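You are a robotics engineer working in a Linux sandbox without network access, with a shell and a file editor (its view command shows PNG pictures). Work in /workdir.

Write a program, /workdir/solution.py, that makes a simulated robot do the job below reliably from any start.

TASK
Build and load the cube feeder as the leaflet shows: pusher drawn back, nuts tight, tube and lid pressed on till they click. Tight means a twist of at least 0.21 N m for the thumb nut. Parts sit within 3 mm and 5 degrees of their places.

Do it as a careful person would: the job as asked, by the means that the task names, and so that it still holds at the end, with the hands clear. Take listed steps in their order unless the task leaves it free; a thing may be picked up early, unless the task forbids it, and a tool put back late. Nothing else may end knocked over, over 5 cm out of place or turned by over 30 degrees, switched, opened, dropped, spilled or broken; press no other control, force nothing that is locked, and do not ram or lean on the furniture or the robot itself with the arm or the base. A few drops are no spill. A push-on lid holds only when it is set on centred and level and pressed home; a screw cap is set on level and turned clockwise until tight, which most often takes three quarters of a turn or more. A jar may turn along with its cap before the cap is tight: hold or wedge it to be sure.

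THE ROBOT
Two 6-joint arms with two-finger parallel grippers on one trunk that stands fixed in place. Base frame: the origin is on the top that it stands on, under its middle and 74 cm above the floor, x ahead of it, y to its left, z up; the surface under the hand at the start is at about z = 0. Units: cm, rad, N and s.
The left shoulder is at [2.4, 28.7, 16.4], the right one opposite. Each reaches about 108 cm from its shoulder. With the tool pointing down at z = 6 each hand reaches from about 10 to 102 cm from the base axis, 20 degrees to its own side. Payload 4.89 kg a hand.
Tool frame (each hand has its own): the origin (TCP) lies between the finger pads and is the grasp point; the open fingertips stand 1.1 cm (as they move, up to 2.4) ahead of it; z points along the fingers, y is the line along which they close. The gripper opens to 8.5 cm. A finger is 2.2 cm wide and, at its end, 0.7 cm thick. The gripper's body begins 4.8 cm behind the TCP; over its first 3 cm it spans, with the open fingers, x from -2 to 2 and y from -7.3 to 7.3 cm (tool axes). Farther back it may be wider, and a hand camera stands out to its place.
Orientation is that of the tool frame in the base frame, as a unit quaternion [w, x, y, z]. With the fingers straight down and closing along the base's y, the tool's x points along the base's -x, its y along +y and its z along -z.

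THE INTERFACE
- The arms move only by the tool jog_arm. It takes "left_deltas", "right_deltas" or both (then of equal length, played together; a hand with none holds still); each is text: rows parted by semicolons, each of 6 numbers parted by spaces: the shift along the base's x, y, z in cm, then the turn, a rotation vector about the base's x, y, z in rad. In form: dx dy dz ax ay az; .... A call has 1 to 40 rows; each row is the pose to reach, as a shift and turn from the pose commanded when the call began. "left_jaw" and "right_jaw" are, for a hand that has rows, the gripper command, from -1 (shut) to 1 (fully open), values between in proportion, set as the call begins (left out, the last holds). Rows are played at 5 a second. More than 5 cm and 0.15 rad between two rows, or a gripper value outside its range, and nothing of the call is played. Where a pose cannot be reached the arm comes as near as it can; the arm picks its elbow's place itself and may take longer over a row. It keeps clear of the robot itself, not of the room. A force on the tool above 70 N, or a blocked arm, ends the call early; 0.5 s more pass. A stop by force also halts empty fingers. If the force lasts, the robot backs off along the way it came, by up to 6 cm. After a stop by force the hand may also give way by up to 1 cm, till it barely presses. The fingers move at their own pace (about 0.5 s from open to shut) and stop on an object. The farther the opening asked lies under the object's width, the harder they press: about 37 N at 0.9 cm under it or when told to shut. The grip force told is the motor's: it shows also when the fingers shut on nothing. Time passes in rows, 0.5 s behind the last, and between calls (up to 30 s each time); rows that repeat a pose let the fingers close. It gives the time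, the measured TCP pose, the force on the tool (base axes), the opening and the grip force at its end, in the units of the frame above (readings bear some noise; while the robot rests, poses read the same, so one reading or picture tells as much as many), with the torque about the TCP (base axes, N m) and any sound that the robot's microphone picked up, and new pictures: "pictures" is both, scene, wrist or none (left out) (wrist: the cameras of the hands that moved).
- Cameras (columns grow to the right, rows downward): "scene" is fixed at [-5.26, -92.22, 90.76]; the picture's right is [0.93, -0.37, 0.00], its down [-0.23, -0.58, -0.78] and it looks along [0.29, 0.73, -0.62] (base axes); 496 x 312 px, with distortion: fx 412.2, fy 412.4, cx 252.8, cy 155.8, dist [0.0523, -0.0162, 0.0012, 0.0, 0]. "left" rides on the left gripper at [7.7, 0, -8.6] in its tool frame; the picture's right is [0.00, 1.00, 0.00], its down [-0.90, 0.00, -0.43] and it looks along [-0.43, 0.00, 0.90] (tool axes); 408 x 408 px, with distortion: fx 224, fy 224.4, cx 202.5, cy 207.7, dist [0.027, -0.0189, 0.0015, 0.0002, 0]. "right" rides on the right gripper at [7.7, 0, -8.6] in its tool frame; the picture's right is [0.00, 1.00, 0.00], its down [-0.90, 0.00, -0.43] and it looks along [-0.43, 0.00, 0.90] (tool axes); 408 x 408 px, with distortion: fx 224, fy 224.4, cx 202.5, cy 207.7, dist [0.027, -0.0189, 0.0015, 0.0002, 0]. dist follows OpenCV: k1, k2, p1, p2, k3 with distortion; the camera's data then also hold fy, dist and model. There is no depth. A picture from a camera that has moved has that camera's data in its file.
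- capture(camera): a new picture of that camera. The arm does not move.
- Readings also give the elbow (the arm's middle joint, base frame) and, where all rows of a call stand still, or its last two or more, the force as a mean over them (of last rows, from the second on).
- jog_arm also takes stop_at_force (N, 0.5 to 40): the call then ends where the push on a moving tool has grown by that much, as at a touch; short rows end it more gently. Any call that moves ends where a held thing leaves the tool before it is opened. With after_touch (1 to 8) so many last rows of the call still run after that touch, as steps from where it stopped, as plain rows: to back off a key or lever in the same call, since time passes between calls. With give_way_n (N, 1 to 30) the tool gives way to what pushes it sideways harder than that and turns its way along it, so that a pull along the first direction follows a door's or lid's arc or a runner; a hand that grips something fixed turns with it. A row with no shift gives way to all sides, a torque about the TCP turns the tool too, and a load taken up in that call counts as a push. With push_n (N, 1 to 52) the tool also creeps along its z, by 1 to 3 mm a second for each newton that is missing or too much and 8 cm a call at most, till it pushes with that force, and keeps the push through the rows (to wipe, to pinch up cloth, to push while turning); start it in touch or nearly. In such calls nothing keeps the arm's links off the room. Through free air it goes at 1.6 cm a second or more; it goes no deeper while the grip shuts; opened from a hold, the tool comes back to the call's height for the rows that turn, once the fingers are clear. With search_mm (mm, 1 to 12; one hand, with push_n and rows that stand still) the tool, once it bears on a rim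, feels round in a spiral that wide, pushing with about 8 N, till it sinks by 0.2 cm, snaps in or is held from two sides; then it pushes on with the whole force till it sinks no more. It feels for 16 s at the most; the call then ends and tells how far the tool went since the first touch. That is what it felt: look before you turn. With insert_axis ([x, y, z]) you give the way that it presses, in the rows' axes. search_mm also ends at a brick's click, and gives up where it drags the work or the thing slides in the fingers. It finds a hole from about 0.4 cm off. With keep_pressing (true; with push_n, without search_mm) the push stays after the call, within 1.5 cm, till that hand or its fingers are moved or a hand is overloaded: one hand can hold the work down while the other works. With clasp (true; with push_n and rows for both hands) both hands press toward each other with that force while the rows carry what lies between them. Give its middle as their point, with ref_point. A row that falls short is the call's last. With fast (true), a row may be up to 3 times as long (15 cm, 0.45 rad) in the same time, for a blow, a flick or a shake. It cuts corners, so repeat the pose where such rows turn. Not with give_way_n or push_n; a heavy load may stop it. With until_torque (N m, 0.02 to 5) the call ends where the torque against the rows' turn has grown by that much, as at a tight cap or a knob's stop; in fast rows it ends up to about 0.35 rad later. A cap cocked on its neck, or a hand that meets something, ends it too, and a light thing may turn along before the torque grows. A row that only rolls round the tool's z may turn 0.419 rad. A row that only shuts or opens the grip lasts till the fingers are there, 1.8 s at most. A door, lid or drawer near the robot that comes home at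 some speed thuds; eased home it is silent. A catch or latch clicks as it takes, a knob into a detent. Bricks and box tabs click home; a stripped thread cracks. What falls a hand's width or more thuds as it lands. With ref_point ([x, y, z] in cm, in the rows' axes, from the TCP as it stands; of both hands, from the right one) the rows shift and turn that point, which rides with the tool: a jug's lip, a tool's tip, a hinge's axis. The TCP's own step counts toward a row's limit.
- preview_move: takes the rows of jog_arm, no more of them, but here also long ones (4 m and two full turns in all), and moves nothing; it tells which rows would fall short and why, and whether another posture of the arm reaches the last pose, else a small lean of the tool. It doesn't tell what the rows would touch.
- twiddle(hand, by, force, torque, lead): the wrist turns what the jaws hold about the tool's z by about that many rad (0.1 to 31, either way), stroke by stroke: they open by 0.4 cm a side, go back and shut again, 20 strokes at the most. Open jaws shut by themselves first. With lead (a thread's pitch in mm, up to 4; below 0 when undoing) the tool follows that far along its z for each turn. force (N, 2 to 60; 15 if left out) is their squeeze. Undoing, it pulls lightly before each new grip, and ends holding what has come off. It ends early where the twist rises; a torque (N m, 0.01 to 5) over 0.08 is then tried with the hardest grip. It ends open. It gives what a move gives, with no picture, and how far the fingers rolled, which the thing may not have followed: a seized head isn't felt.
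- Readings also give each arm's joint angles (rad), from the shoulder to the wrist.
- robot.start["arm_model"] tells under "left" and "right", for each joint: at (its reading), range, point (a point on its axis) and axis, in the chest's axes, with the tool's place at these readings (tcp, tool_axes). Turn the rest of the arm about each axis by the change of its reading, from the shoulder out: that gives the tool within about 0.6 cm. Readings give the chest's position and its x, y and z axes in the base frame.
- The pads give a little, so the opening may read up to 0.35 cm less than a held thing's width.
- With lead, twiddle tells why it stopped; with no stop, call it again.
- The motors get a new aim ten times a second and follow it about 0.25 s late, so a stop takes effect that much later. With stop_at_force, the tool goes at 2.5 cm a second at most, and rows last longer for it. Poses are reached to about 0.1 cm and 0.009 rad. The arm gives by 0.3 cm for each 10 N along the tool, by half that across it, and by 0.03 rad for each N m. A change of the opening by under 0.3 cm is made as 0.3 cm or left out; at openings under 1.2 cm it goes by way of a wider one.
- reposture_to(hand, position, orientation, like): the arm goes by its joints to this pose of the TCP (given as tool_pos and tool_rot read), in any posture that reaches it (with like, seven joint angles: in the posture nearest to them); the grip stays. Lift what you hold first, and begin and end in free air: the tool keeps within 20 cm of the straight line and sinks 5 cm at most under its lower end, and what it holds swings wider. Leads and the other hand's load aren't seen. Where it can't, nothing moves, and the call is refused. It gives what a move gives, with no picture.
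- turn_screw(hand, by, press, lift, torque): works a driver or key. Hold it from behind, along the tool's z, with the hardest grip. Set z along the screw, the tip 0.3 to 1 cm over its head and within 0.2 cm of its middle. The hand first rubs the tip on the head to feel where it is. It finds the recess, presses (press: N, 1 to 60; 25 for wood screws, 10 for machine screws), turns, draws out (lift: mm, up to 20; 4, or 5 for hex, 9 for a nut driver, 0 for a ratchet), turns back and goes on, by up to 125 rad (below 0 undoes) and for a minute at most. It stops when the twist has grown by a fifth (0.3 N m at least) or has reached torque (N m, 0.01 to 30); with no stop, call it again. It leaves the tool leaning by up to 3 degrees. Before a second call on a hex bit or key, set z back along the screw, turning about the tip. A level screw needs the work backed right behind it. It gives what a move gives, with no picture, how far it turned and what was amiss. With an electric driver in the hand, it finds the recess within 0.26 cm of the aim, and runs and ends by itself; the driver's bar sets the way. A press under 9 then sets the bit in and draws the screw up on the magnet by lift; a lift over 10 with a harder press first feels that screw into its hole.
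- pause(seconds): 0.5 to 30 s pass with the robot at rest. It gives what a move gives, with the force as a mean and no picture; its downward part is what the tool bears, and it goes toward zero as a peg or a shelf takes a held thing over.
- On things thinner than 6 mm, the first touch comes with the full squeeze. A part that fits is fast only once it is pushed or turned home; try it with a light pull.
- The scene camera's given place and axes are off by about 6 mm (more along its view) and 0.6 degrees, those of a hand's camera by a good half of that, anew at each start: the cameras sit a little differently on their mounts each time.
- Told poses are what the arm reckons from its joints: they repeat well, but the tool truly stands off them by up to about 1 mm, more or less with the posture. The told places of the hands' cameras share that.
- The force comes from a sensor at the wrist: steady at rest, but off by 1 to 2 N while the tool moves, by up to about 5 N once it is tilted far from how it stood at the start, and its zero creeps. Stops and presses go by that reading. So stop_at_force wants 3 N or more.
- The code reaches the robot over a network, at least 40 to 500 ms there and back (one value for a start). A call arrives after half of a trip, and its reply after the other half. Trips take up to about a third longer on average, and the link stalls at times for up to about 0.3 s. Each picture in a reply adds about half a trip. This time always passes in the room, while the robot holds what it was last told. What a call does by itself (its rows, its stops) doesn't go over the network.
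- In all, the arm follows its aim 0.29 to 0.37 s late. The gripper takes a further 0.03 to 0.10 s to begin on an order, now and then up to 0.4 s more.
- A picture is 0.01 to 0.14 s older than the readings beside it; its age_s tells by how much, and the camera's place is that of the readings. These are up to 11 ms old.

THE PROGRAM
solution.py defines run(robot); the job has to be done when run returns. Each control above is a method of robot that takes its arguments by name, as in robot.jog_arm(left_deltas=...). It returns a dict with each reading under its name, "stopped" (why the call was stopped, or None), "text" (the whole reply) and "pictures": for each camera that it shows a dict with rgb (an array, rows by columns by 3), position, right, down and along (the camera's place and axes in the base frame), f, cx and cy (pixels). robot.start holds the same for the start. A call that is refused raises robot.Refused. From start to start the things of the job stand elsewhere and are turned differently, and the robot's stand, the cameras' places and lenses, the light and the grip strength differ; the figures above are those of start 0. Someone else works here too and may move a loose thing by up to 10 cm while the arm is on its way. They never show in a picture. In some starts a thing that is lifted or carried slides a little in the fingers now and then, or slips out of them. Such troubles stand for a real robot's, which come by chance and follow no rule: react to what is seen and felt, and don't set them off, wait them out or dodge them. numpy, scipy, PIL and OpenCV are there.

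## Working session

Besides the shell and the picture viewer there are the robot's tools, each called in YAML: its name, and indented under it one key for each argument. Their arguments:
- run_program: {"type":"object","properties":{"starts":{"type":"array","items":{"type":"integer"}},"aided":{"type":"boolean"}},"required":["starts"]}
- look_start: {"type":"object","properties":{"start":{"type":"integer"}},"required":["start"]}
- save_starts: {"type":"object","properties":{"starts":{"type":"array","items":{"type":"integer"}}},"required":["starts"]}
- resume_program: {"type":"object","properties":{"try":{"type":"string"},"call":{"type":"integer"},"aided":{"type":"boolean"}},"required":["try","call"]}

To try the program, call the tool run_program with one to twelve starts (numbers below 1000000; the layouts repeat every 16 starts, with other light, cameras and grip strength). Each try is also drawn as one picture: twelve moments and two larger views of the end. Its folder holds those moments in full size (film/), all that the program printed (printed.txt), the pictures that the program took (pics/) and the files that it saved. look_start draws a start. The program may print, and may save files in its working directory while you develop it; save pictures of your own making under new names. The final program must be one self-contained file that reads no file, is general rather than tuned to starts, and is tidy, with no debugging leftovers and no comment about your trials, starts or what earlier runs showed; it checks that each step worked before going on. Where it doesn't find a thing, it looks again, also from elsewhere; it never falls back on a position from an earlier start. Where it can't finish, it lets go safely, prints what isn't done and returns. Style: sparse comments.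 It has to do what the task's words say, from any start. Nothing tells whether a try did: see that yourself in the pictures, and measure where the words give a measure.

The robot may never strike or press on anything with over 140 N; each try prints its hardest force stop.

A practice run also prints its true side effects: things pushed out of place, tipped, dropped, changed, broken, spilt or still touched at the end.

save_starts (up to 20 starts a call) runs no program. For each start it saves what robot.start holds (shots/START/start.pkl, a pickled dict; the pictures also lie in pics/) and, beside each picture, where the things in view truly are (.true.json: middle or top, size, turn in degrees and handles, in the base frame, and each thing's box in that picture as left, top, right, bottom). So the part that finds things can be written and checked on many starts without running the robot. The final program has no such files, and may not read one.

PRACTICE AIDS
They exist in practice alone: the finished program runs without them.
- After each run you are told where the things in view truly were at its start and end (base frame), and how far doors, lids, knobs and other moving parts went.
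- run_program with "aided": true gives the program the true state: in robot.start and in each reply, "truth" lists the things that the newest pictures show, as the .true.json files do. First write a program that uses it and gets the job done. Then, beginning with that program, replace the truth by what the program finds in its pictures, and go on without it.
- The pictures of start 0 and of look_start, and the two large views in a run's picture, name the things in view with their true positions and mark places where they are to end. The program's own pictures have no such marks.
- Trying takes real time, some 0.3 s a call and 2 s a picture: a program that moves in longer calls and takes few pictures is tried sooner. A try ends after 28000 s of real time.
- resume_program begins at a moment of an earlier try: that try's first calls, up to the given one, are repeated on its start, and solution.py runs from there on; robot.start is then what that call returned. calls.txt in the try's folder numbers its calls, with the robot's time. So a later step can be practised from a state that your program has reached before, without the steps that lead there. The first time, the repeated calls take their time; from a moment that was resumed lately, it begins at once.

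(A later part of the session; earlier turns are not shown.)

```bash
cd /workdir/dev; cat p2_vision.py
```

```text
# ---------------------------------------------------------------- pictures

WOOD_TINT = np.array([0.32, -0.33])


class Eye:
    """What has been learnt about a hand camera: its mount error, lens scale and the board's colour in it."""

    def __init__(self):
        self.mount, self.zoom, self.tint = np.eye(4), 1.0, None


def step_up(x, width):
    return np.clip(0.5 + x / width, 0, 1)


class View:
    def __init__(self, picture, tool, width, eye):
        self.tool, self.width, self.eye = tool, width, eye
        self.lens = [float(picture[k]) for k in ("f", "fy", "cx", "cy")] + list(picture["dist"])
        u, _, vt = np.linalg.svd(np.array([picture["right"], picture["down"], picture["along"]], float).T)
        self.told = pose(picture["position"])
        self.told[:3, :3] = u @ vt
        self.image = cv2.GaussianBlur(np.asarray(picture["rgb"], np.float32), (0, 0), 0.6)
        self.size = np.array(self.image.shape[1::-1])
        self.fingers = finger_solids(width)
        self.free = self._free_pixels()
        self.masks = self._classify()

    @property
    def camera(self):
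        return self.told @ self.eye.mount

    def gradients(self):
        image = cv2.GaussianBlur(self.image, (0, 0), 1.0)
        return cv2.Sobel(image, -1, 1, 0) / 8, cv2.Sobel(image, -1, 0, 1) / 8

    def project(self, X):
        f, fy, cx, cy, k1, k2, p1, p2, k3 = self.lens
        Y = apply(inv(self.camera), np.atleast_2d(X))
        depth = np.maximum(Y[:, 2], 0.3)
        x, y = Y[:, 0] / depth, Y[:, 1] / depth
        r2 = np.minimum(x * x + y * y, 2.0)
        g = 1 + r2 * (k1 + r2 * (k2 + r2 * k3))
        return np.c_[f * (x * g + 2 * p1 * x * y + p2 * (r2 + 2 * x * x)),
                     fy * (y * g + p1 * (r2 + 2 * y * y) + 2 * p2 * x * y)] * self.eye.zoom + (cx, cy)

    def point_at(self, uv, z):
        f, fy, cx, cy = self.lens[:4]
        K = np.array([[f * self.eye.zoom, 0, cx], [0, fy * self.eye.zoom, cy], [0, 0, 1]])
        xy = cv2.undistortPoints(np.array([[uv]], float), K, np.array(self.lens[4:], float))[0, 0]
        origin, ray = self.camera[:3, 3], self.camera[:3, :3] @ np.r_[xy, 1]
        return origin + ray * (z - origin[2]) / min(ray[2], -0.05)

    def scale_at(self, point):
        return self.lens[0] / max(apply(inv(self.camera), point)[2], 1.0)

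    def draw(self, solids, T):
        mask = np.zeros(self.image.shape[:2], np.uint8)
        uv = np.clip(self.project(apply(T, np.vstack([s.corners for s in solids]))), -2000, 2000)
        for corners in np.split(uv, np.cumsum([len(s.corners) for s in solids])[:-1]):
            cv2.fillConvexPoly(mask, cv2.convexHull(np.round(corners * 16).astype(np.int32)), 1, shift=4)
        return mask

    def lookup(self, mask, uv):
        ij = np.round(uv).astype(int)
        inside = ((ij >= 3) & (ij < self.size - 3)).all(1)
        ij = np.clip(ij, 0, self.size - 1)
        return np.where(inside, mask[ij[:, 1], ij[:, 0]], 0)

    def sees(self, X):
        return self.lookup(self.free, self.project(X)) > 0

    def _free_pixels(self):
        flanks = [box(-1, 1, s * self.width / 2, s * 16, -6, reach_of(self.width) - 4.4) for s in (1, -1)]
        hand = self.draw(self.fingers + flanks, self.tool)
        hand[int(0.92 * self.size[1]):] = 1
        return 1 - cv2.dilate(hand, np.ones((9, 9), np.uint8))

    def _classify(self):
        """Soft masks of the kit's colours, from log colour ratios taken against the board's."""
        logs = np.log(cv2.GaussianBlur(self.image, (0, 0), 0.5) + 4)
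        u, v, light = logs[..., 0] - logs[..., 1], logs[..., 2] - logs[..., 1], logs.mean(2)
        usable = (self.free > 0) & (light > 4.0)
        if self.eye.tint is None:
            counts, us, vs = np.histogram2d(u[usable], v[usable], 60, [(-0.6, 0.6), (-0.8, 0.4)])
            counts = cv2.GaussianBlur(counts, (0, 0), 1)
            wood = np.roll(cv2.GaussianBlur(counts, (0, 0), 1), np.round(-WOOD_TINT / 0.02).astype(int), (0, 1))
            i, j = np.unravel_index((counts * wood).argmax(), counts.shape)
            self.eye.tint = np.array([us[i:i + 2].mean(), vs[j:j + 2].mean()])
        board = usable & (np.hypot(u - self.eye.tint[0], v - self.eye.tint[1]) < 0.05)
        if board.sum() > 8000:
            self.eye.tint = np.array([np.median(u[board]), np.median(v[board])])
        u, v = u - self.eye.tint[0], v - self.eye.tint[1]
        from_wood = np.hypot(u - WOOD_TINT[0], v - WOOD_TINT[1])
        ground = board | (usable & (from_wood < 0.1))
        light = light - (np.median(light[ground]) if ground.sum() > 500 else 5.0)
        around = cv2.morphologyEx(np.minimum(light, 0.05), cv2.MORPH_CLOSE, np.ones((61, 61), np.uint8))
        shade = np.maximum(around, -0.3) - light
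        grey = step_up(v + 0.2, 0.08) * step_up(0.16 - v, 0.08) * step_up(u + 0.12, 0.08) * step_up(0.36 - u, 0.08)
        masks = {
            "blue": step_up(v - 0.14, 0.1),
            "green": step_up(-u - 0.17, 0.15) * step_up(-v - 0.14, 0.1),
            "red": step_up(u - 0.58, 0.2) * step_up(v + 0.42, 0.1),
            "yellow": step_up(-v - 0.62, 0.15) * step_up(0.45 - u, 0.06) * step_up(u + 0.05, 0.1),
            "orange": step_up(-v - 0.54, 0.12) * step_up(u - 0.37, 0.06),
            "dark": grey * step_up(shade - 0.42 + 2 * (np.minimum(u, 0.14) - 0.06), 0.15),
            "white": grey * step_up(u - 0.06, 0.04) * step_up(light + 0.12, 0.15),
            "board": step_up(0.075 - np.hypot(u, v), 0.04) * step_up(0.6 - shade, 0.15),
            "wood": step_up(0.15 - from_wood, 0.05)}
        masks["plate"] = masks["dark"]
        return {name: mask.astype(np.float32) for name, mask in masks.items()}

    def discount_plate(self, assembly):
        """Against the base's dark plate, only what is darker still counts as dark."""
        region = self.draw(BASE.solids[:1], assembly[0][1]) > 0
        for shape, T in assembly[1:]:
            region &= self.draw(shape.solids, T) == 0
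        light, plate = np.log(self.image + 4).mean(2), region & (self.masks["plate"] > 0.5) & (self.free > 0)
        if plate.sum() > 200:
            self.masks["dark"][region] *= step_up(np.median(light[plate]) - 0.2 - light[region], 0.15)


# ---------------------------------------------------------------- model fitting

def visible_edges(view, shape, T, blockers, held):
    """The model's edge points that show in this view, with their pixels and their normals there."""
    X, eye = apply(T, shape.points), view.camera[:3, 3]
    uv = view.project(X)
    keep = np.flatnonzero(view.lookup(np.ones_like(view.free) if held else view.free, uv))
    own_eye = apply(inv(T), eye)
    P = shape.points[keep]
    ray = (P - own_eye) / np.linalg.norm(P - own_eye, axis=1)[:, None]
    hidden = shape.blocks(P, own_eye) | (shape.smooth[keep] & (shape.distance(P + 0.03 * ray, True) < 0))
    keep = keep[~hidden]
    for other, place in blockers:
        back = inv(place)
        keep = keep[~other.blocks(apply(back, X[keep]), apply(back, eye), 0.1)]
    if held:
        back = inv(view.tool)
        for finger in view.fingers:
            keep = keep[~finger.blocks(apply(back, X[keep]), apply(back, eye), 0.1)]
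    along = view.project(X[keep] + 0.02 * shape.tangents[keep] @ T[:3, :3].T) - uv[keep]
    length = np.linalg.norm(along, axis=1)
    long = length > 0.006 * view.scale_at(T[:3, 3])
    normals = np.c_[-along[long, 1], along[long, 0]] / length[long, None]
    return X[keep[long]], uv[keep[long]], normals


def nearest_edges(image, uv, normals, reach, falling):
    """Offset and strength of the best step in the image along each normal."""
    s = np.arange(-reach - 1, reach + 1.01, 0.25)
    tangents = normals[:, ::-1] * (-1, 1)
    line = uv[:, None] + s[None, :, None] * normals[:, None]
    profile = sum(cv2.remap(image, (line + k * tangents[:, None]).astype(np.float32), None, cv2.INTER_CUBIC,
                            borderMode=cv2.BORDER_REPLICATE) for k in (-1, 0, 1)) / 3
    change = profile[:, :-4] - profile[:, 4:]
    g = 60 * change if falling else np.linalg.norm(change, axis=2)
    s = s[2:-2]
    peak = (g[:, 1:-1] >= g[:, :-2]) & (g[:, 1:-1] > g[:, 2:])
    merit = np.where(peak, np.sqrt(np.maximum(g[:, 1:-1], 0)) * np.exp(-(s[1:-1] / reach) ** 2), 0)
    i, j = np.arange(len(uv)), merit.argmax(1) + 1
    a, b, c = g[i, j - 1], g[i, j], g[i, j + 1]
    offset = s[j] + 0.125 * np.clip((a - c) / np.minimum(a - 2 * b + c, -1e-6), -1, 1)
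    return offset, np.where(merit.max(1) > 0, b, 0)


def measure(view, shape, T, reach, colour=None, blockers=(), held=False):
    """Edge offsets in pixels, their weights, and how they change with the point's place.

    With a colour, only the outline is matched, to that colour's mask."""
    X, uv, normals = visible_edges(view, shape, T, blockers, held)
    if colour and len(X):
        mask = view.draw(shape.solids, T)
        side = view.lookup(mask, uv - 1.5 * normals).astype(int) - view.lookup(mask, uv + 1.5 * normals)
        X, uv, normals = X[side != 0], uv[side != 0], (normals * side[:, None])[side != 0]
    if not len(X):
        return X, np.zeros(0), np.zeros(0), np.zeros((0, 3)), np.zeros(0)
    offset, strength = nearest_edges(view.masks[colour] if colour else view.image, uv, normals, reach, bool(colour))
    Y = apply(inv(view.camera), X)
    radial = (normals * Y[:, :2]).sum(1) / Y[:, 2]
    slope = (np.c_[normals, -radial] * (view.lens[0] / Y[:, 2:])) @ view.camera[:3, :3].T
    return X, offset, np.clip((strength - 3) / 10, 0, 1), slope, radial * view.lens[0]


def robust_step(J, offset, weight, reach, prior, pull):
    """Least squares that discounts stray edges. The prior is a weight matrix that draws the step to pull."""
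    step = np.zeros(J.shape[1])
    for scale in (reach, 0.5 * reach, 0.3 * reach, 0.3 * reach):
        w = weight / (1 + ((offset - J @ step) / scale) ** 2)
        step = np.linalg.solve(J.T @ (J * w[:, None]) + prior, J.T @ (w * offset) + prior @ pull)
    return step


def nudged(T, pivot, step):
    return pose(pivot + step[:3], step[3:6]) @ pose(-pivot) @ T


LOOSE = (3, 3, 1, 0.4, 0.4, 1)
FLAT = (3, 3, 0.004, 0.0003, 0.0003, 1)


def align(shape, T, views, reaches, spread=LOOSE, anchor=None, axes=np.eye(3), **options):
    """Moves the model onto the pictures' edges, held near anchor by spread (shifts, turns) along axes."""
    anchor = T if anchor is None else anchor
    A = np.kron(np.eye(2), axes)
    prior = A @ np.diag(1 / np.square(spread)) @ A.T
    for reach in reaches:
        pivot = apply(T, shape.middle)
        X, offset, weight, slope, _ = map(np.concatenate, zip(*[measure(v, shape, T, reach, **options) for v in views]))
        J = np.c_[slope, np.cross(X - pivot, slope)]
        pull = np.r_[apply(anchor, shape.middle) - pivot, turn_between(T, anchor)]
        T = nudged(T, pivot, robust_step(J, offset, weight, reach, prior, pull))
    return T


def support(shape, T, views, **options):
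    """The share of the model's visible edges that the pictures bear out."""
    _, offset, weight, _, _ = map(np.concatenate, zip(*[measure(v, shape, T, 1.5, **options) for v in views]))
    return float((np.minimum(2 * weight, 1) * np.exp(-(offset / 0.9) ** 2)).sum() / max(len(offset), 25))


def stencil(view, shape, T):
    """The model's silhouette and a band around it."""
    inside = view.draw(shape.solids, T)
    size = 2 * int(np.clip(0.35 * view.scale_at(T[:3, 3]), 2, 6)) + 1
    return inside, cv2.dilate(inside, np.ones((size, size), np.uint8)) - inside


def open_pixels(view, blockers):
    free = view.free
    for other, place in blockers:
        free = free & (1 - view.draw(other.solids, place))
    return free


def coverage(part, T, views, blockers=(), unseen=0.0):
    """How well the silhouette is filled with the part's colour, less what spills over: 1 at best."""
    scores = []
    for view in views:
        free, mask = open_pixels(view, blockers) > 0, view.masks[part.colour]
        inside, band = (m > 0 for m in stencil(view, part.shape, T))
        if (inside & free).sum() > max(20, 0.4 * inside.sum()) and (band & free).any():
            scores.append(mask[inside & free].mean() - mask[band & free].mean())
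    return float(np.mean(scores)) if scores else unseen


def rest_at(shape, R, xy, floor):
    middle = apply(R, shape.middle)
    return shifted(R, (xy[0] - middle[0], xy[1] - middle[1], floor - apply(R, shape.corners)[:, 2].min()))


def slide_to_match(part, T, view, signed, radius):
    """Shifts the model over the ground to where its silhouette best matches the mask."""
    inside, band = stencil(view, part.shape, T)
    x, y, w, h = cv2.boundingRect(inside + band)
    if inside.sum() < 10:
        return -1.0, T
    kernel = (inside / inside.sum() - band / max(band.sum(), 1))[y:y + h, x:x + w].astype(np.float32)
    centre = apply(T, part.shape.centre)
    r = int(min(radius * view.scale_at(centre), 60))
    match = cv2.matchTemplate(signed[y + 60 - r:y + 60 + h + r, x + 60 - r:x + 60 + w + r], kernel, cv2.TM_CCORR)
    _, score, _, best = cv2.minMaxLoc(match)
    return score, shifted(T, view.point_at(view.project(centre)[0] + best - r, centre[2]) - centre)


def recognise(part, views, uv, floor, bed_gap, blockers, finalists, seed=None):
    """The best pose of the part near pixel uv of the first view, and its score."""
    first, shape = views[0], part.shape
    mask = np.where(open_pixels(first, blockers) > 0, first.masks[part.colour], np.float32(0.3))
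    mask = cv2.copyMakeBorder(mask, 60, 60, 60, 60, cv2.BORDER_CONSTANT, value=0.3)
    tried = []
    for R in part.rests:
        T = rest_at(shape, R, (0, 0), floor)
        centre = apply(T, shape.centre)
        score, T = slide_to_match(part, shifted(T, first.point_at(uv, centre[2]) - centre), first, mask, 2.0)
        tried.append((score, T))
    tried = sorted(tried, key=lambda t: -t[0])[:5 * finalists]
    tried = sorted(tried, key=lambda t: -t[0] - 2 * coverage(part, t[1], views[1:], blockers))
    starts = [] if seed is None else [seed]
    for _, T in tried:
        if len(starts) < finalists and all(turn_apart(part, T, S) > 0.3 for S in starts):
            starts.append(T)
    results = []
    for T in starts:
        px = np.clip(0.6 * first.scale_at(T[:3, 3]), 4, 10)
        T = align(shape, T, views, (px, px, 0.7 * px, 0.5 * px, 2.5), colour=part.colour, blockers=blockers)
        T = align(shape, T, views, (2.5, 2, 1.5, 1.2), blockers=blockers)
        gap = bed_gap(apply(T, shape.hull))
        afloat = max(0, gap - 0.5, -2 * (gap + 0.3))
        score = (coverage(part, T, views, blockers) + support(shape, T, views, blockers=blockers)) / 2
        results.append((score - 0.15 * afloat - 0.02 * tilt_of(part.most_upright(T)), part.most_upright(T)))
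    return max(results, key=lambda r: r[0])


def turn_apart(part, A, B):
    traces = [np.sum((A @ S)[:3, :3] * B[:3, :3]) for S in part.symmetries]
    return float(np.arccos(np.clip((max(traces) - 1) / 2, -1, 1)))


def blobs(view, part, blockers=()):
    """Pixels at the middles of patches of the part's colour that are about its size."""
    mask = ((view.masks[part.colour] > 0.5) & (open_pixels(view, blockers) > 0)).astype(np.uint8)
    mask = cv2.morphologyEx(mask, cv2.MORPH_OPEN, np.ones((2, 2), np.uint8))
    count, labels, stats, middles = cv2.connectedComponentsWithStats(mask)
    full = PI * part.shape.radius ** 2
    found = []
    for k in range(1, count):
        scale = view.scale_at(view.point_at(middles[k], 2.0))
        area = stats[k, cv2.CC_STAT_AREA] / scale ** 2
        if 0.06 * full < area < 6 * full:
            found.append(middles[k])
        if 0.9 * full < area < 6 * full:
            pixels = np.argwhere(labels == k)[:, ::-1]
            axis = np.linalg.svd(pixels - middles[k], full_matrices=False)[2][0]
            side = (pixels - middles[k]) @ axis > 0
            found += [pixels[side].mean(0), pixels[~side].mean(0)]
    return found


def edge_strength(view, uv, normals):
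    """How strong the picture's edges are along these normals; uv holds one row of pixels for each try."""
    across = sum(cv2.remap(g, uv.astype(np.float32), None, cv2.INTER_LINEAR) * normals[:, k, None]
                 for k, g in enumerate(view.gradients))
    return np.sqrt(np.minimum(np.linalg.norm(across, axis=2), 25))


def best_shift(view, shape, T, reach):
    """The shift in pixels that lays most of the model's edges on edges of the picture."""
    _, uv, normals = visible_edges(view, shape, T, (), False)
    if len(uv) < 25:
        return np.zeros(2)
    shifts = np.array(list(itertools.product(np.arange(-reach, reach + 0.1, 1.0), repeat=2)))
    return shifts[edge_strength(view, uv[None, ::2] + shifts[:, None], normals[::2]).sum(1).argmax()]


def overlap(shape, grip, width):
    """How far a held part can slide down before it leaves the pads."""
    X = apply(grip, shape.hull)
    touching = (np.abs(X[:, 0]) < 1.2) & (np.abs(X[:, 1]) > width / 2 - 0.4)
    return float(np.clip(reach_of(width) - X[touching, 2].min(initial=9), 0, 3.75))


def slid_poses(view, shape, grip):
    """Where a held part may be if it has slid or swung between the pads: the best match for each swing."""
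    depth = overlap(shape, grip, view.width)
    pivot = np.array([0, 0, reach_of(view.width) - min(depth / 2, 1.5)])
    shifts = np.array(list(itertools.product(np.arange(-1, 1.1, 0.125), [0], np.arange(-0.25, depth + 0.1, 0.125))))
    shifts, found = shifts @ view.tool[:3, :3].T, []
    for swing in np.radians(np.arange(-42, 43, 6)):
        T = view.tool @ pose(pivot, (0, swing, 0)) @ pose(-pivot) @ grip
        X, _, normals = visible_edges(view, shape, T, (), True)
        uv = view.project((X[None, ::2] + shifts[:, None]).reshape(-1, 3))
        seen = view.lookup(view.free, uv).reshape(len(shifts), -1)
        strength = (seen * edge_strength(view, uv.reshape(len(shifts), -1, 2), normals[::2])).sum(1) / (seen.sum(1) + 8)
        found.append((strength.max(), shifted(T, shifts[strength.argmax()])))
    return [T for _, T in sorted(found, key=lambda f: -f[0])[:8]]


def measure_grip(view, part, grip):
    """The held part's pose in the tool, and its score. The grip as taken is kept unless another is clearly better."""
    shape, axes = part.shape, view.tool[:3, :3]

    def fit(T, reaches, spread):
        T = align(shape, T, [view], reaches, spread, axes=axes, held=True)
        return (support(shape, T, [view], held=True) + coverage(part, T, [view], unseen=0.5)) / 2, inv(view.tool) @ T

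    kept = fit(view.tool @ grip, (3, 2.5, 2, 1.5, 1.2), (0.004, 0.05, 0.5, 1e-4, 1e-4, 1e-3))
    slid = max((fit(T, (2, 1.5, 1.2), (0.1, 0.03, 0.1, 1e-4, 0.04, 1e-3)) for T in slid_poses(view, shape, grip)),
               key=lambda f: f[0])
    note("in hand", part.name, *[(round(s, 2), (apply(G, shape.middle) - apply(grip, shape.middle)).round(2).tolist(), round(np.degrees(turn_between(grip, G)[1]))) for s, G in (kept, slid)])
    differs = norm(apply(slid[1], shape.middle) - apply(kept[1], shape.middle)) > 0.25 or norm(turn_between(slid[1], kept[1])) > 0.06
    return slid if slid[0] > kept[0] + (0.07 if differs else 0.2) else kept


def face_height(views, T, colour, heights):
    """How far above T two views agree best on a small level patch of this colour, and how well."""
    patch = np.array(list(itertools.product(*[np.arange(-0.7, 0.71, 0.07)] * 2, [0])))
    matches = []
    for z in heights:
        uvs = [view.project(apply(T, patch + z * UP))[None].astype(np.float32) for view in views]
        a, b = (cv2.remap(view.image, uv, None, cv2.INTER_LINEAR)[0].mean(1) for view, uv in zip(views, uvs))
        share = min(view.lookup(view.masks[colour], uv[0]).mean() for view, uv in zip(views, uvs))
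        matches.append((np.corrcoef(a, b)[0, 1] * min(share / 0.12, 1), z))
    return max(matches)


def dimple_offset(views, T):
    """How far along T's x the dimple in a cube's upper face lies, or None where none shows."""
    found = []
    for view in views:
        light = view.image.mean(2)
        for x, y in itertools.product(np.arange(-0.4, 1.1, 0.04), np.arange(-0.3, 0.31, 0.06)):
            ring, core = (cv2.remap(light, view.project(apply(T, circle(x, y, r, 0)))[None].astype(np.float32), None,
                                    cv2.INTER_LINEAR)[0] for r in (0.46, 0.27))
            found.append((np.sort(ring)[:4].mean() / core.mean(), x))
    contrast, x = max(found)
    note("dimple", round(contrast, 2), round(x, 2))
    return x if contrast > 1.15 else None


def calibrate(eye, shape, T, views, height_spread):
    """Fits the camera's mount and lens scale along with the pose of a thing seen from several sides."""
    anchor = T
    spread = np.r_[3, 3, height_spread, 0.01, 0.01, 1, 0.5, 0.5, 0.7, 0.01, 0.01, 0.01, 0.003]
    for reach in (18, 12, 8, 5, 4, 3, 2, 1.5, 1.2, 1.2):
        pivot, rows = apply(T, shape.middle), []
        for view in views:
            X, offset, weight, slope, radial = measure(view, shape, T, reach)
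            if reach > 6:
                offset = visible_edges(view, shape, T, (), False)[2] @ best_shift(view, shape, T, reach)
                weight = np.full(len(X), 0.1)
            own_slope, Y = slope @ view.camera[:3, :3], apply(inv(view.camera), X)
            rows.append((np.c_[slope, np.cross(X - pivot, slope), -own_slope, -np.cross(Y, own_slope), radial],
                         offset, 0.1 * weight))
        pull = np.r_[apply(anchor, shape.middle) - pivot, turn_between(T, anchor),
                     -eye.mount[:3, 3], turn_between(eye.mount, np.eye(4)), 1 - eye.zoom]
        step = robust_step(*map(np.concatenate, zip(*rows)), reach, np.diag(1 / spread ** 2), pull)
        T = nudged(T, pivot, step)
        eye.mount = eye.mount @ pose(step[6:9], step[9:12])
        eye.zoom += step[12]
    return T


# ---------------------------------------------------------------- maps of the bench

CELL = 0.4
MAP_X, MAP_Y = np.arange(4, 76, CELL), np.arange(-70, 60, CELL)


def cell_point(i, j):
    return np.array([MAP_X[0] + CELL * i, MAP_Y[0] + CELL * j])


def colour_share(views, names, X):
    """The named colours' share at these points, mostly as seen from overhead, and whether each was seen at all."""
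    total, weight = np.zeros(len(X)), np.zeros(len(X))
    for view in views:
        uv, rays = view.project(X), view.camera[:3, 3] - X
        w = view.lookup(view.free, uv) * (rays[:, 2] / np.linalg.norm(rays, axis=1)) ** 12
        total += w * view.lookup(sum(view.masks[name] for name in names), uv)
        weight += w
    return (total / np.maximum(weight, 1e-9)).astype(np.float32), weight > 0


def ground_map(views, names, z):
    x, y = np.meshgrid(MAP_X, MAP_Y, indexing="ij")
    return [layer.reshape(x.shape) for layer in colour_share(views, names, np.c_[x.ravel(), y.ravel(), np.full(x.size, z)])]


def largest_patch(share, closing):
    mask = cv2.morphologyEx((share > 0.5).astype(np.uint8), cv2.MORPH_OPEN, np.ones((3, 3), np.uint8))
    mask = cv2.morphologyEx(mask, cv2.MORPH_CLOSE, np.ones((closing, closing), np.uint8))
    count, labels, stats, _ = cv2.connectedComponentsWithStats(mask)
    if count < 2:
        return np.zeros((0, 2))
    return cell_point(*np.nonzero(labels == 1 + stats[1:, cv2.CC_STAT_AREA].argmax())).T


def find_board(views):
    cells = largest_patch(ground_map(views, ["board"], BOARD_TOP)[0], 9)
    if len(cells) * CELL ** 2 < 600:
        return None
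    middle, sides, angle = cv2.minAreaRect(cells.astype(np.float32))
    if abs(max(sides) - BOARD_SIZE[1]) > 5:
        return None
    T = pose((*middle, 0), (0, 0, wrap(np.radians(angle) + (PI / 2 if sides[0] > sides[1] else 0), PI)))
    return align(BOARD, T, views, (7, 5, 4, 3, 2, 1.5), FLAT)


def find_leaflet(views, board):
    """The middle of the leaflet's lower edge, where the bare table ends behind the board; x points behind it."""
    xs, ys = np.arange(BOARD_SIZE[0] / 2 + 0.8, 28, 0.2), np.arange(-36, 36.1, 0.5)
    grid, found = np.array(list(itertools.product(xs, ys, [0]))), []
    for T in (board @ rot_z(a) for a in np.radians(np.arange(-9, 9.1, 1))):
        wood = colour_share(views, ["wood"], apply(T, grid))[0].reshape(len(xs), len(ys))
        steps = [wood[max(i - 5, 0):i].mean(0) - wood[i:i + 8].mean(0) for i in range(1, len(xs) - 8)]
        spans = np.array([np.convolve(step, np.ones(85) / 85, "valid") for step in steps])
        i, j = np.unravel_index(spans.argmax(), spans.shape)
        found.append((spans[i, j], T @ pose((xs[i + 1], ys[j + 42], 0))))
    score, T = max(found, key=lambda f: f[0])
    return T if score > 0.4 else None


def base_guesses(views):
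    """Likely poses of the base, from its dark plate and its light blocks and walls."""
    x, y = np.meshgrid(*[np.arange(-28, 29) * CELL] * 2, indexing="ij")
    layers = [ground_map(views, names, BOARD_TOP + z)[0]
              for names, z in ((["plate"], FLOOR), (["white", "blue"], BLOCK_TOP), (["white"], 1.8))]
    guesses = []
    for yaw in np.radians(np.arange(0, 360, 5)):
        a, b = x * np.cos(yaw) + y * np.sin(yaw), np.abs(y * np.cos(yaw) - x * np.sin(yaw))
        plate, middle = (np.abs(a) < 8.4) & (b < 5.6), np.abs(a - CHUTE_X) < 2.4
        rim = (np.abs(a) < 9.6) & (b < 6.8) & ~plate
        wings = plate & ~middle & (b > 2.3)
        blocks = middle & (b > 1.5) & (b < 5.3)
        walls = ~middle & (np.abs(a + 0.3) < 7.8) & (b < 2.1) & ((b > 1.5) | (np.abs(a + 0.3) > 7.15))
        pairs = ((wings, rim), (blocks, wings), (walls, wings))
        score = sum(cv2.filter2D(layer, -1, (on / on.sum() - off / off.sum()).astype(np.float32))
                    for layer, (on, off) in zip(layers, pairs))
        i, j = np.unravel_index(score.argmax(), score.shape)
        guesses.append((score[i, j], pose((*cell_point(i, j), BOARD_TOP), (0, 0, yaw))))
    guesses.sort(key=lambda g: -g[0])
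    best = [T for score, T in guesses[:2] if score > 0.7]
    return best + [T @ pose((shift, 0, 0)) @ rot_z(PI) for T in best[:1] for shift in (0, 2 * CHUTE_X)]
```

```bash
cd /workdir/dev; cat p1_geometry.py
```

```text
"""Builds and loads the cube feeder.

Every part is found in the hand cameras by fitting its 3-D model to the picture.
Poses are 4 x 4 matrices in the base frame; lengths are in cm, angles in rad.
"""
import collections
import contextlib
import functools
import itertools

import cv2
import numpy as np
from scipy.spatial import cKDTree
from scipy.spatial.transform import Rotation

PI = np.pi
UP = np.array([0.0, 0.0, 1.0])
BOARD_TOP = 1.2
BOARD_SIZE = (26.0, 56.0)


# ---------------------------------------------------------------- geometry

def pose(p=(0, 0, 0), turn=(0, 0, 0)):
    T = np.eye(4)
    T[:3, :3] = Rotation.from_rotvec(turn).as_matrix()
    T[:3, 3] = p
    return T


def rot_x(a):
    return pose(turn=(a, 0, 0))


def rot_y(a):
    return pose(turn=(0, a, 0))


def rot_z(a):
    return pose(turn=(0, 0, a))


def spins(n):
    return [rot_z(2 * PI * k / n) for k in range(n)]


def inv(T):
    out = np.eye(4)
    out[:3, :3] = T[:3, :3].T
    out[:3, 3] = -T[:3, :3].T @ T[:3, 3]
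    return out


def apply(T, X):
    return np.asarray(X, float) @ T[:3, :3].T + T[:3, 3]


def placed(T, p):
    out = T.copy()
    out[:3, 3] = p
    return out


def shifted(T, d):
    return placed(T, T[:3, 3] + d)


def turn_between(A, B):
    return Rotation.from_matrix(B[:3, :3] @ A[:3, :3].T).as_rotvec()


def blend(A, B, s):
    return placed(pose(turn=s * turn_between(A, B)) @ A, (1 - s) * A[:3, 3] + s * B[:3, 3])


def norm(v):
    return float(np.linalg.norm(v))


def wrap(a, period=2 * PI):
    return (a + period / 2) % period - period / 2


def yaw_of(T):
    return float(np.arctan2(T[1, 0] - T[0, 1], T[0, 0] + T[1, 1]))


def tilt_of(T):
    return float(np.arccos(np.clip(T[2, 2], -1, 1)))


DOWN = rot_y(PI)
FACES = [np.eye(4), rot_x(PI), rot_x(PI / 2), rot_x(-PI / 2), rot_y(PI / 2), rot_y(-PI / 2)]


def polygon(x, y, r, n, phase=0.0):
    a = (np.arange(n) + phase) * 2 * PI / n
    return np.c_[x + r * np.cos(a), y + r * np.sin(a)]


class Solid:
    """A convex outline drawn up from z0 to z1, where it may have become another one with parallel sides."""

    def __init__(self, outline, z0, z1, top=None):
        self.outline, self.z0, self.z1 = outline, z0, z1
        low = np.c_[outline, np.full(len(outline), z0)]
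        high = np.c_[outline if top is None else top, np.full(len(outline), z1)]
        side = np.cross(np.roll(low, -1, 0) - low, high - low)
        side /= np.linalg.norm(side, axis=1)[:, None]
        self.normals = np.r_[side, [UP, -UP]]
        self.offsets = np.r_[(side * low).sum(1), z1, -z0]
        self.corners = np.r_[low, high]

    def distance(self, X):
        return (X @ self.normals.T - self.offsets).max(1)

    def hull(self, step=1.0):
        ring = np.vstack([np.linspace(a, b, int(norm(b - a) / step) + 1, endpoint=False)
                          for a, b in zip(self.outline, np.roll(self.outline, -1, 0))])
        layers = [(ring, z) for z in np.linspace(self.z0, self.z1, int((self.z1 - self.z0) / step) + 2)]
        layers.append(((ring[::2] + ring.mean(0)) / 2, self.z0))
        return np.vstack([np.c_[xy, np.full(len(xy), z)] for xy, z in layers])

    def blocks(self, X, eye, grow):
        a = self.offsets + grow - X @ self.normals.T
        b = (eye - X) @ self.normals.T
        t = a / np.where(np.abs(b) < 1e-9, 1e-9, b)
        leave = np.where(b > -1e-9, t, 1.0).min(1)
        enter = np.where(b <= -1e-9, t, 0.0).max(1)
        return leave > enter


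def box(x0, x1, y0, y1, z0, z1):
    y0, y1 = sorted((y0, y1))
    return Solid(np.array([[x0, y0], [x1, y0], [x1, y1], [x0, y1]], float), z0, z1)


def frame(ax, ay, inner, z0, z1):
    return [box(-ax, ax, inner, ay, z0, z1), box(-ax, ax, -ay, -inner, z0, z1),
            box(inner, ax, -inner, inner, z0, z1), box(-ax, -inner, -inner, inner, z0, z1)]


def funnel(outer, low, high, z0, z1):
    def side(inner, R):
        return np.array([[-outer, -outer], [outer, -outer], [inner, -inner], [-inner, -inner]]) @ R[:2, :2].T

    return [Solid(side(low, R), z0, z1, side(high, R)) for R in spins(4)]


class Shape:
    """Solids with points along their edges. Lines are drawn on top; clear solids hide nothing."""

    def __init__(self, solids, lines=(), clear=(), step=0.16):
        self.solids, self.all_solids = solids, list(solids) + list(clear)
        self.corners = np.vstack([s.corners for s in self.all_solids])
        self.hull = np.vstack([s.hull() for s in self.all_solids])
        self.centre = np.vstack([s.corners for s in solids]).mean(0)
        self.middle = (self.corners.min(0) + self.corners.max(0)) / 2
        self.radius = np.linalg.norm(self.corners - self.middle, axis=1).max()
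        edges = []
        for s in solids:
            n = len(s.outline)
            for i in range(n):
                a, b = s.corners[[i, n + i]], s.corners[[(i + 1) % n, n + (i + 1) % n]]
                edges += [(a[0], b[0], 0), (a[1], b[1], 0), (a[0], a[1], int(n > 4))]
        for loop in lines:
            edges += [(a, b, 2) for a, b in zip(loop, np.roll(loop, -1, 0))]
        points, tangents, kinds = [], [], []
        for a, b, kind in edges:
            n = max(1, int(norm(b - a) / step))
            points.append(a + np.outer((np.arange(n) + 0.5) / n, b - a))
            tangents.append(np.tile((b - a) / norm(b - a), (n, 1)))
            kinds.append(np.full(n, kind))
        P, T, kind = np.vstack(points), np.vstack(tangents), np.concatenate(kinds)
        u = np.cross(T, UP)
        u[np.linalg.norm(u, axis=1) < 0.1] = (1, 0, 0)
        v = np.cross(T, u)
        filled = sum((self.distance(P + 0.02 * (np.cos(a) * u + np.sin(a) * v), True) < 0).astype(int)
                     for a in (np.arange(8) + 0.5) * PI / 4)
        keep = (kind > 0) | ((filled != 4) & (filled < 8))
        self.points, self.tangents, self.smooth = P[keep], T[keep], kind[keep] == 1

    def distance(self, X, opaque=False):
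        return np.min([s.distance(X) for s in (self.solids if opaque else self.all_solids)], axis=0)

    def blocks(self, X, eye, grow=-0.012):
        return np.any([s.blocks(X, eye, grow) for s in self.solids], axis=0)


def circle(x, y, r, z):
    return np.c_[polygon(x, y, r, 14), np.full(14, z)]


# ---------------------------------------------------------------- the kit

CHUTE_X, STUD_Y, STUD_TOP = 1.2, 4.0, 5.25
FLOOR, BLOCK_TOP, DECK, SOCKET_TOP = 1.0, 3.7, 4.5, 5.5
TUBE_HEIGHT, CUBE_SIZE = 6.6, 2.5


def base_shape():
    solids = [box(-8.4, 8.4, -5.6, 5.6, 0.2, FLOOR), box(-8.06, -7.42, -2.1, 2.1, FLOOR, 2.2),
              box(6.86, 7.5, -2.1, 2.1, FLOOR, 1.6)]
    for s in (1, -1):
        solids += [box(-1.2, 3.6, 1.5 * s, 5.3 * s, FLOOR, BLOCK_TOP),
                   box(-7.42, -1.2, 1.5 * s, 2.1 * s, FLOOR, 2.2),
                   box(3.6, 6.86, 1.5 * s, 2.1 * s, FLOOR, 1.6),
                   Solid(polygon(CHUTE_X, STUD_Y * s, 0.33, 10), BLOCK_TOP, STUD_TOP)]
    return Shape(solids, step=0.25)


def cube_shape():
    h = CUBE_SIZE / 2
    a = h - 0.045  # the rounded edges show a little inside the faces
    holes = [np.roll(circle(0, 0, 0.35, s * h), k, 1) + (0, 0, h) for s in (1, -1) for k in range(3)]
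    return Shape([box(-a, a, -a, a, h - a, h + a)], holes, step=0.12)


BASE = base_shape()
CUBE = cube_shape()
PUSHER = Shape([box(-3.5, 3.5, -1.4, 1.4, 0, 2.4), box(-3.5, -1.95, -1.4, 1.4, 2.4, 5.0)])
BRIDGE = Shape(frame(2.4, 5.3, 1.44, 0, 0.8) + frame(2.1, 2.1, 1.71, 0.8, 1.8),
               [circle(0, s * STUD_Y, 0.45, z) for s in (1, -1) for z in (0, 0.8)])
NUT = Shape([Solid(polygon(0, 0, 1.5, 12, 0.5), 0.5, 1.5), Solid(polygon(0, 0, 0.84, 16), 0, 0.5)],
            [circle(0, 0, 0.42, z) for z in (0, 1.5)], step=0.1)
TUBE = Shape(funnel(2.0, 1.38, 1.65, 5.6, TUBE_HEIGHT), clear=[box(-1.66, 1.66, -1.66, 1.66, 0, 5.6)], step=0.12)
LID = Shape([box(-2.33, 2.33, -2.33, 2.33, 0, 1.15), Solid(polygon(0, 0, 0.97, 24), 1.15, 2.42)],
            [box(-2.03, 2.03, -2.03, 2.03, 0, 1).corners[:4]], step=0.12)
BOARD = Shape([box(-BOARD_SIZE[0] / 2, BOARD_SIZE[0] / 2, -BOARD_SIZE[1] / 2, BOARD_SIZE[1] / 2, 0, BOARD_TOP)], step=0.6)
LEAFLET = Shape([Solid(np.array([[-0.2, -1], [20, -1], [14, 27], [13, 27], [-0.2, 0.5]]), -22, 22)], step=9)


def about_middle(shape, turns):
    return [pose(shape.middle) @ R @ pose(-shape.middle) for R in turns]


class Part:
    """A loose part. Its rests are the ways in which it may lie, each with the step and span of its turn."""

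    def __init__(self, name, shape, colour, symmetries, rests):
        self.name, self.shape, self.colour = name, shape, colour
        self.symmetries = about_middle(shape, symmetries)
        self.rests = [rot_z(np.radians(a)) @ R for R, step, span in rests for a in np.arange(0, span, step)]
        self.pose = self.last_seen = None
        self.fitted = self.fast = self.done = self.sought = self.astray = False
        self.false_alarms, self.failures = [], 0

    @property
    def middle(self):
        return apply(self.pose, self.shape.middle)

    def most_upright(self, T):
        if self.shape is NUT and abs(T[2, 2]) < 0.99:
            return T @ rot_z(-np.arctan2(T[2, 0], T[2, 1]))  # it lies on one of its flats
        return max((T @ S for S in self.symmetries), key=lambda P: round(P[2, 2], 3))


def kit_parts():
    level, over, side = FACES[:3]
    parts = [
        Part("pusher", PUSHER, "orange", spins(1),
             [(R, 12, 360) for R in (level, *FACES[2:], rot_y(PI + 0.45))]),
        Part("bridge", BRIDGE, "blue", spins(2),
             [(level, 10, 180), (over, 10, 180), (side, 15, 360), (rot_y(PI / 2), 12, 360), (rot_x(PI + 0.3), 12, 360)]),
        Part("tube", TUBE, "orange", spins(4), [(level, 10, 90), (over, 10, 90), (rot_x(PI / 2 - 0.06), 12, 360)]),
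        Part("lid", LID, "dark", spins(4), [(level, 10, 90), (over, 10, 90), (side, 20, 360), (rot_x(2.3), 20, 360)])]
    for name in ("first nut", "second nut"):
        parts.append(Part(name, NUT, "dark", spins(12),
                          [(level, 10, 30), (over, 10, 30)] + [(rot_x(a), 30, 360) for a in (0.55, 1.0, PI / 2, 2.3)]))
    for colour in ("red", "yellow", "green"):
        parts.append(Part(colour + " cube", CUBE, colour, [F @ S for F in FACES for S in spins(4)],
                          [(level, 10, 90), (rot_x(0.5), 20, 360)]))
    return {part.name: part for part in parts}


# ---------------------------------------------------------------- the gripper

FULL_OPEN = 8.5
CAMERA = pose((7.7, 0, -8.6)) @ rot_y(-0.4445) @ rot_z(PI / 2)


def reach_of(width):
    """How far the fingertips stand ahead of the TCP at this opening."""
    return np.sqrt(5.7 ** 2 - (width / 2 - 0.6) ** 2) - 3.33


def finger_solids(width):
    y, tip = width / 2, reach_of(width)
    out = []
    for s in (1, -1):
        out += [box(-1.1, 1.1, s * y, s * (y + 0.75), tip - 3.75, tip),
                box(-0.75, 0.75, s * (y + 0.7), s * (y + 1.45), tip - 4.5, tip - 1.2),
                box(-1.9, 1.9, s * y, s * (y + 2.0), tip - 6.5, tip - 3.9),
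                box(-1.4, 1.4, s * (y + 1.5), s * (y + 3.2), tip - 7.0, tip - 4.9)]
    return out


def skin(solid, step):
    low, high = solid.corners.min(0), solid.corners.max(0)
    axes = [np.linspace(a, b, int(np.ceil((b - a) / step)) + 1) for a, b in zip(low, high)]
    X = np.array(list(itertools.product(*axes)))
    return X[np.abs(solid.distance(X)) < 1e-6]


def ring_points(r, heights):
    return np.vstack([np.c_[polygon(0, 0, r, 12), np.full(12, z)] for z in heights])


HAND_BODY = np.vstack([skin(box(-2, 2, -7.3, 7.3, -9, -4.8), 2.0), skin(box(2, 10.5, -3, 3, -13, -7.2), 2.0),
                       ring_points(4.3, (-8, -11, -14, -17)), ring_points(6.0, (-20, -24, -28))])


@functools.lru_cache(64)
def hand_points(width):
    steps = (0.55, 1.1, 1.5, 2.0) * 2
    return np.vstack([skin(s, step) for s, step in zip(finger_solids(width), steps)] + [HAND_BODY])
```

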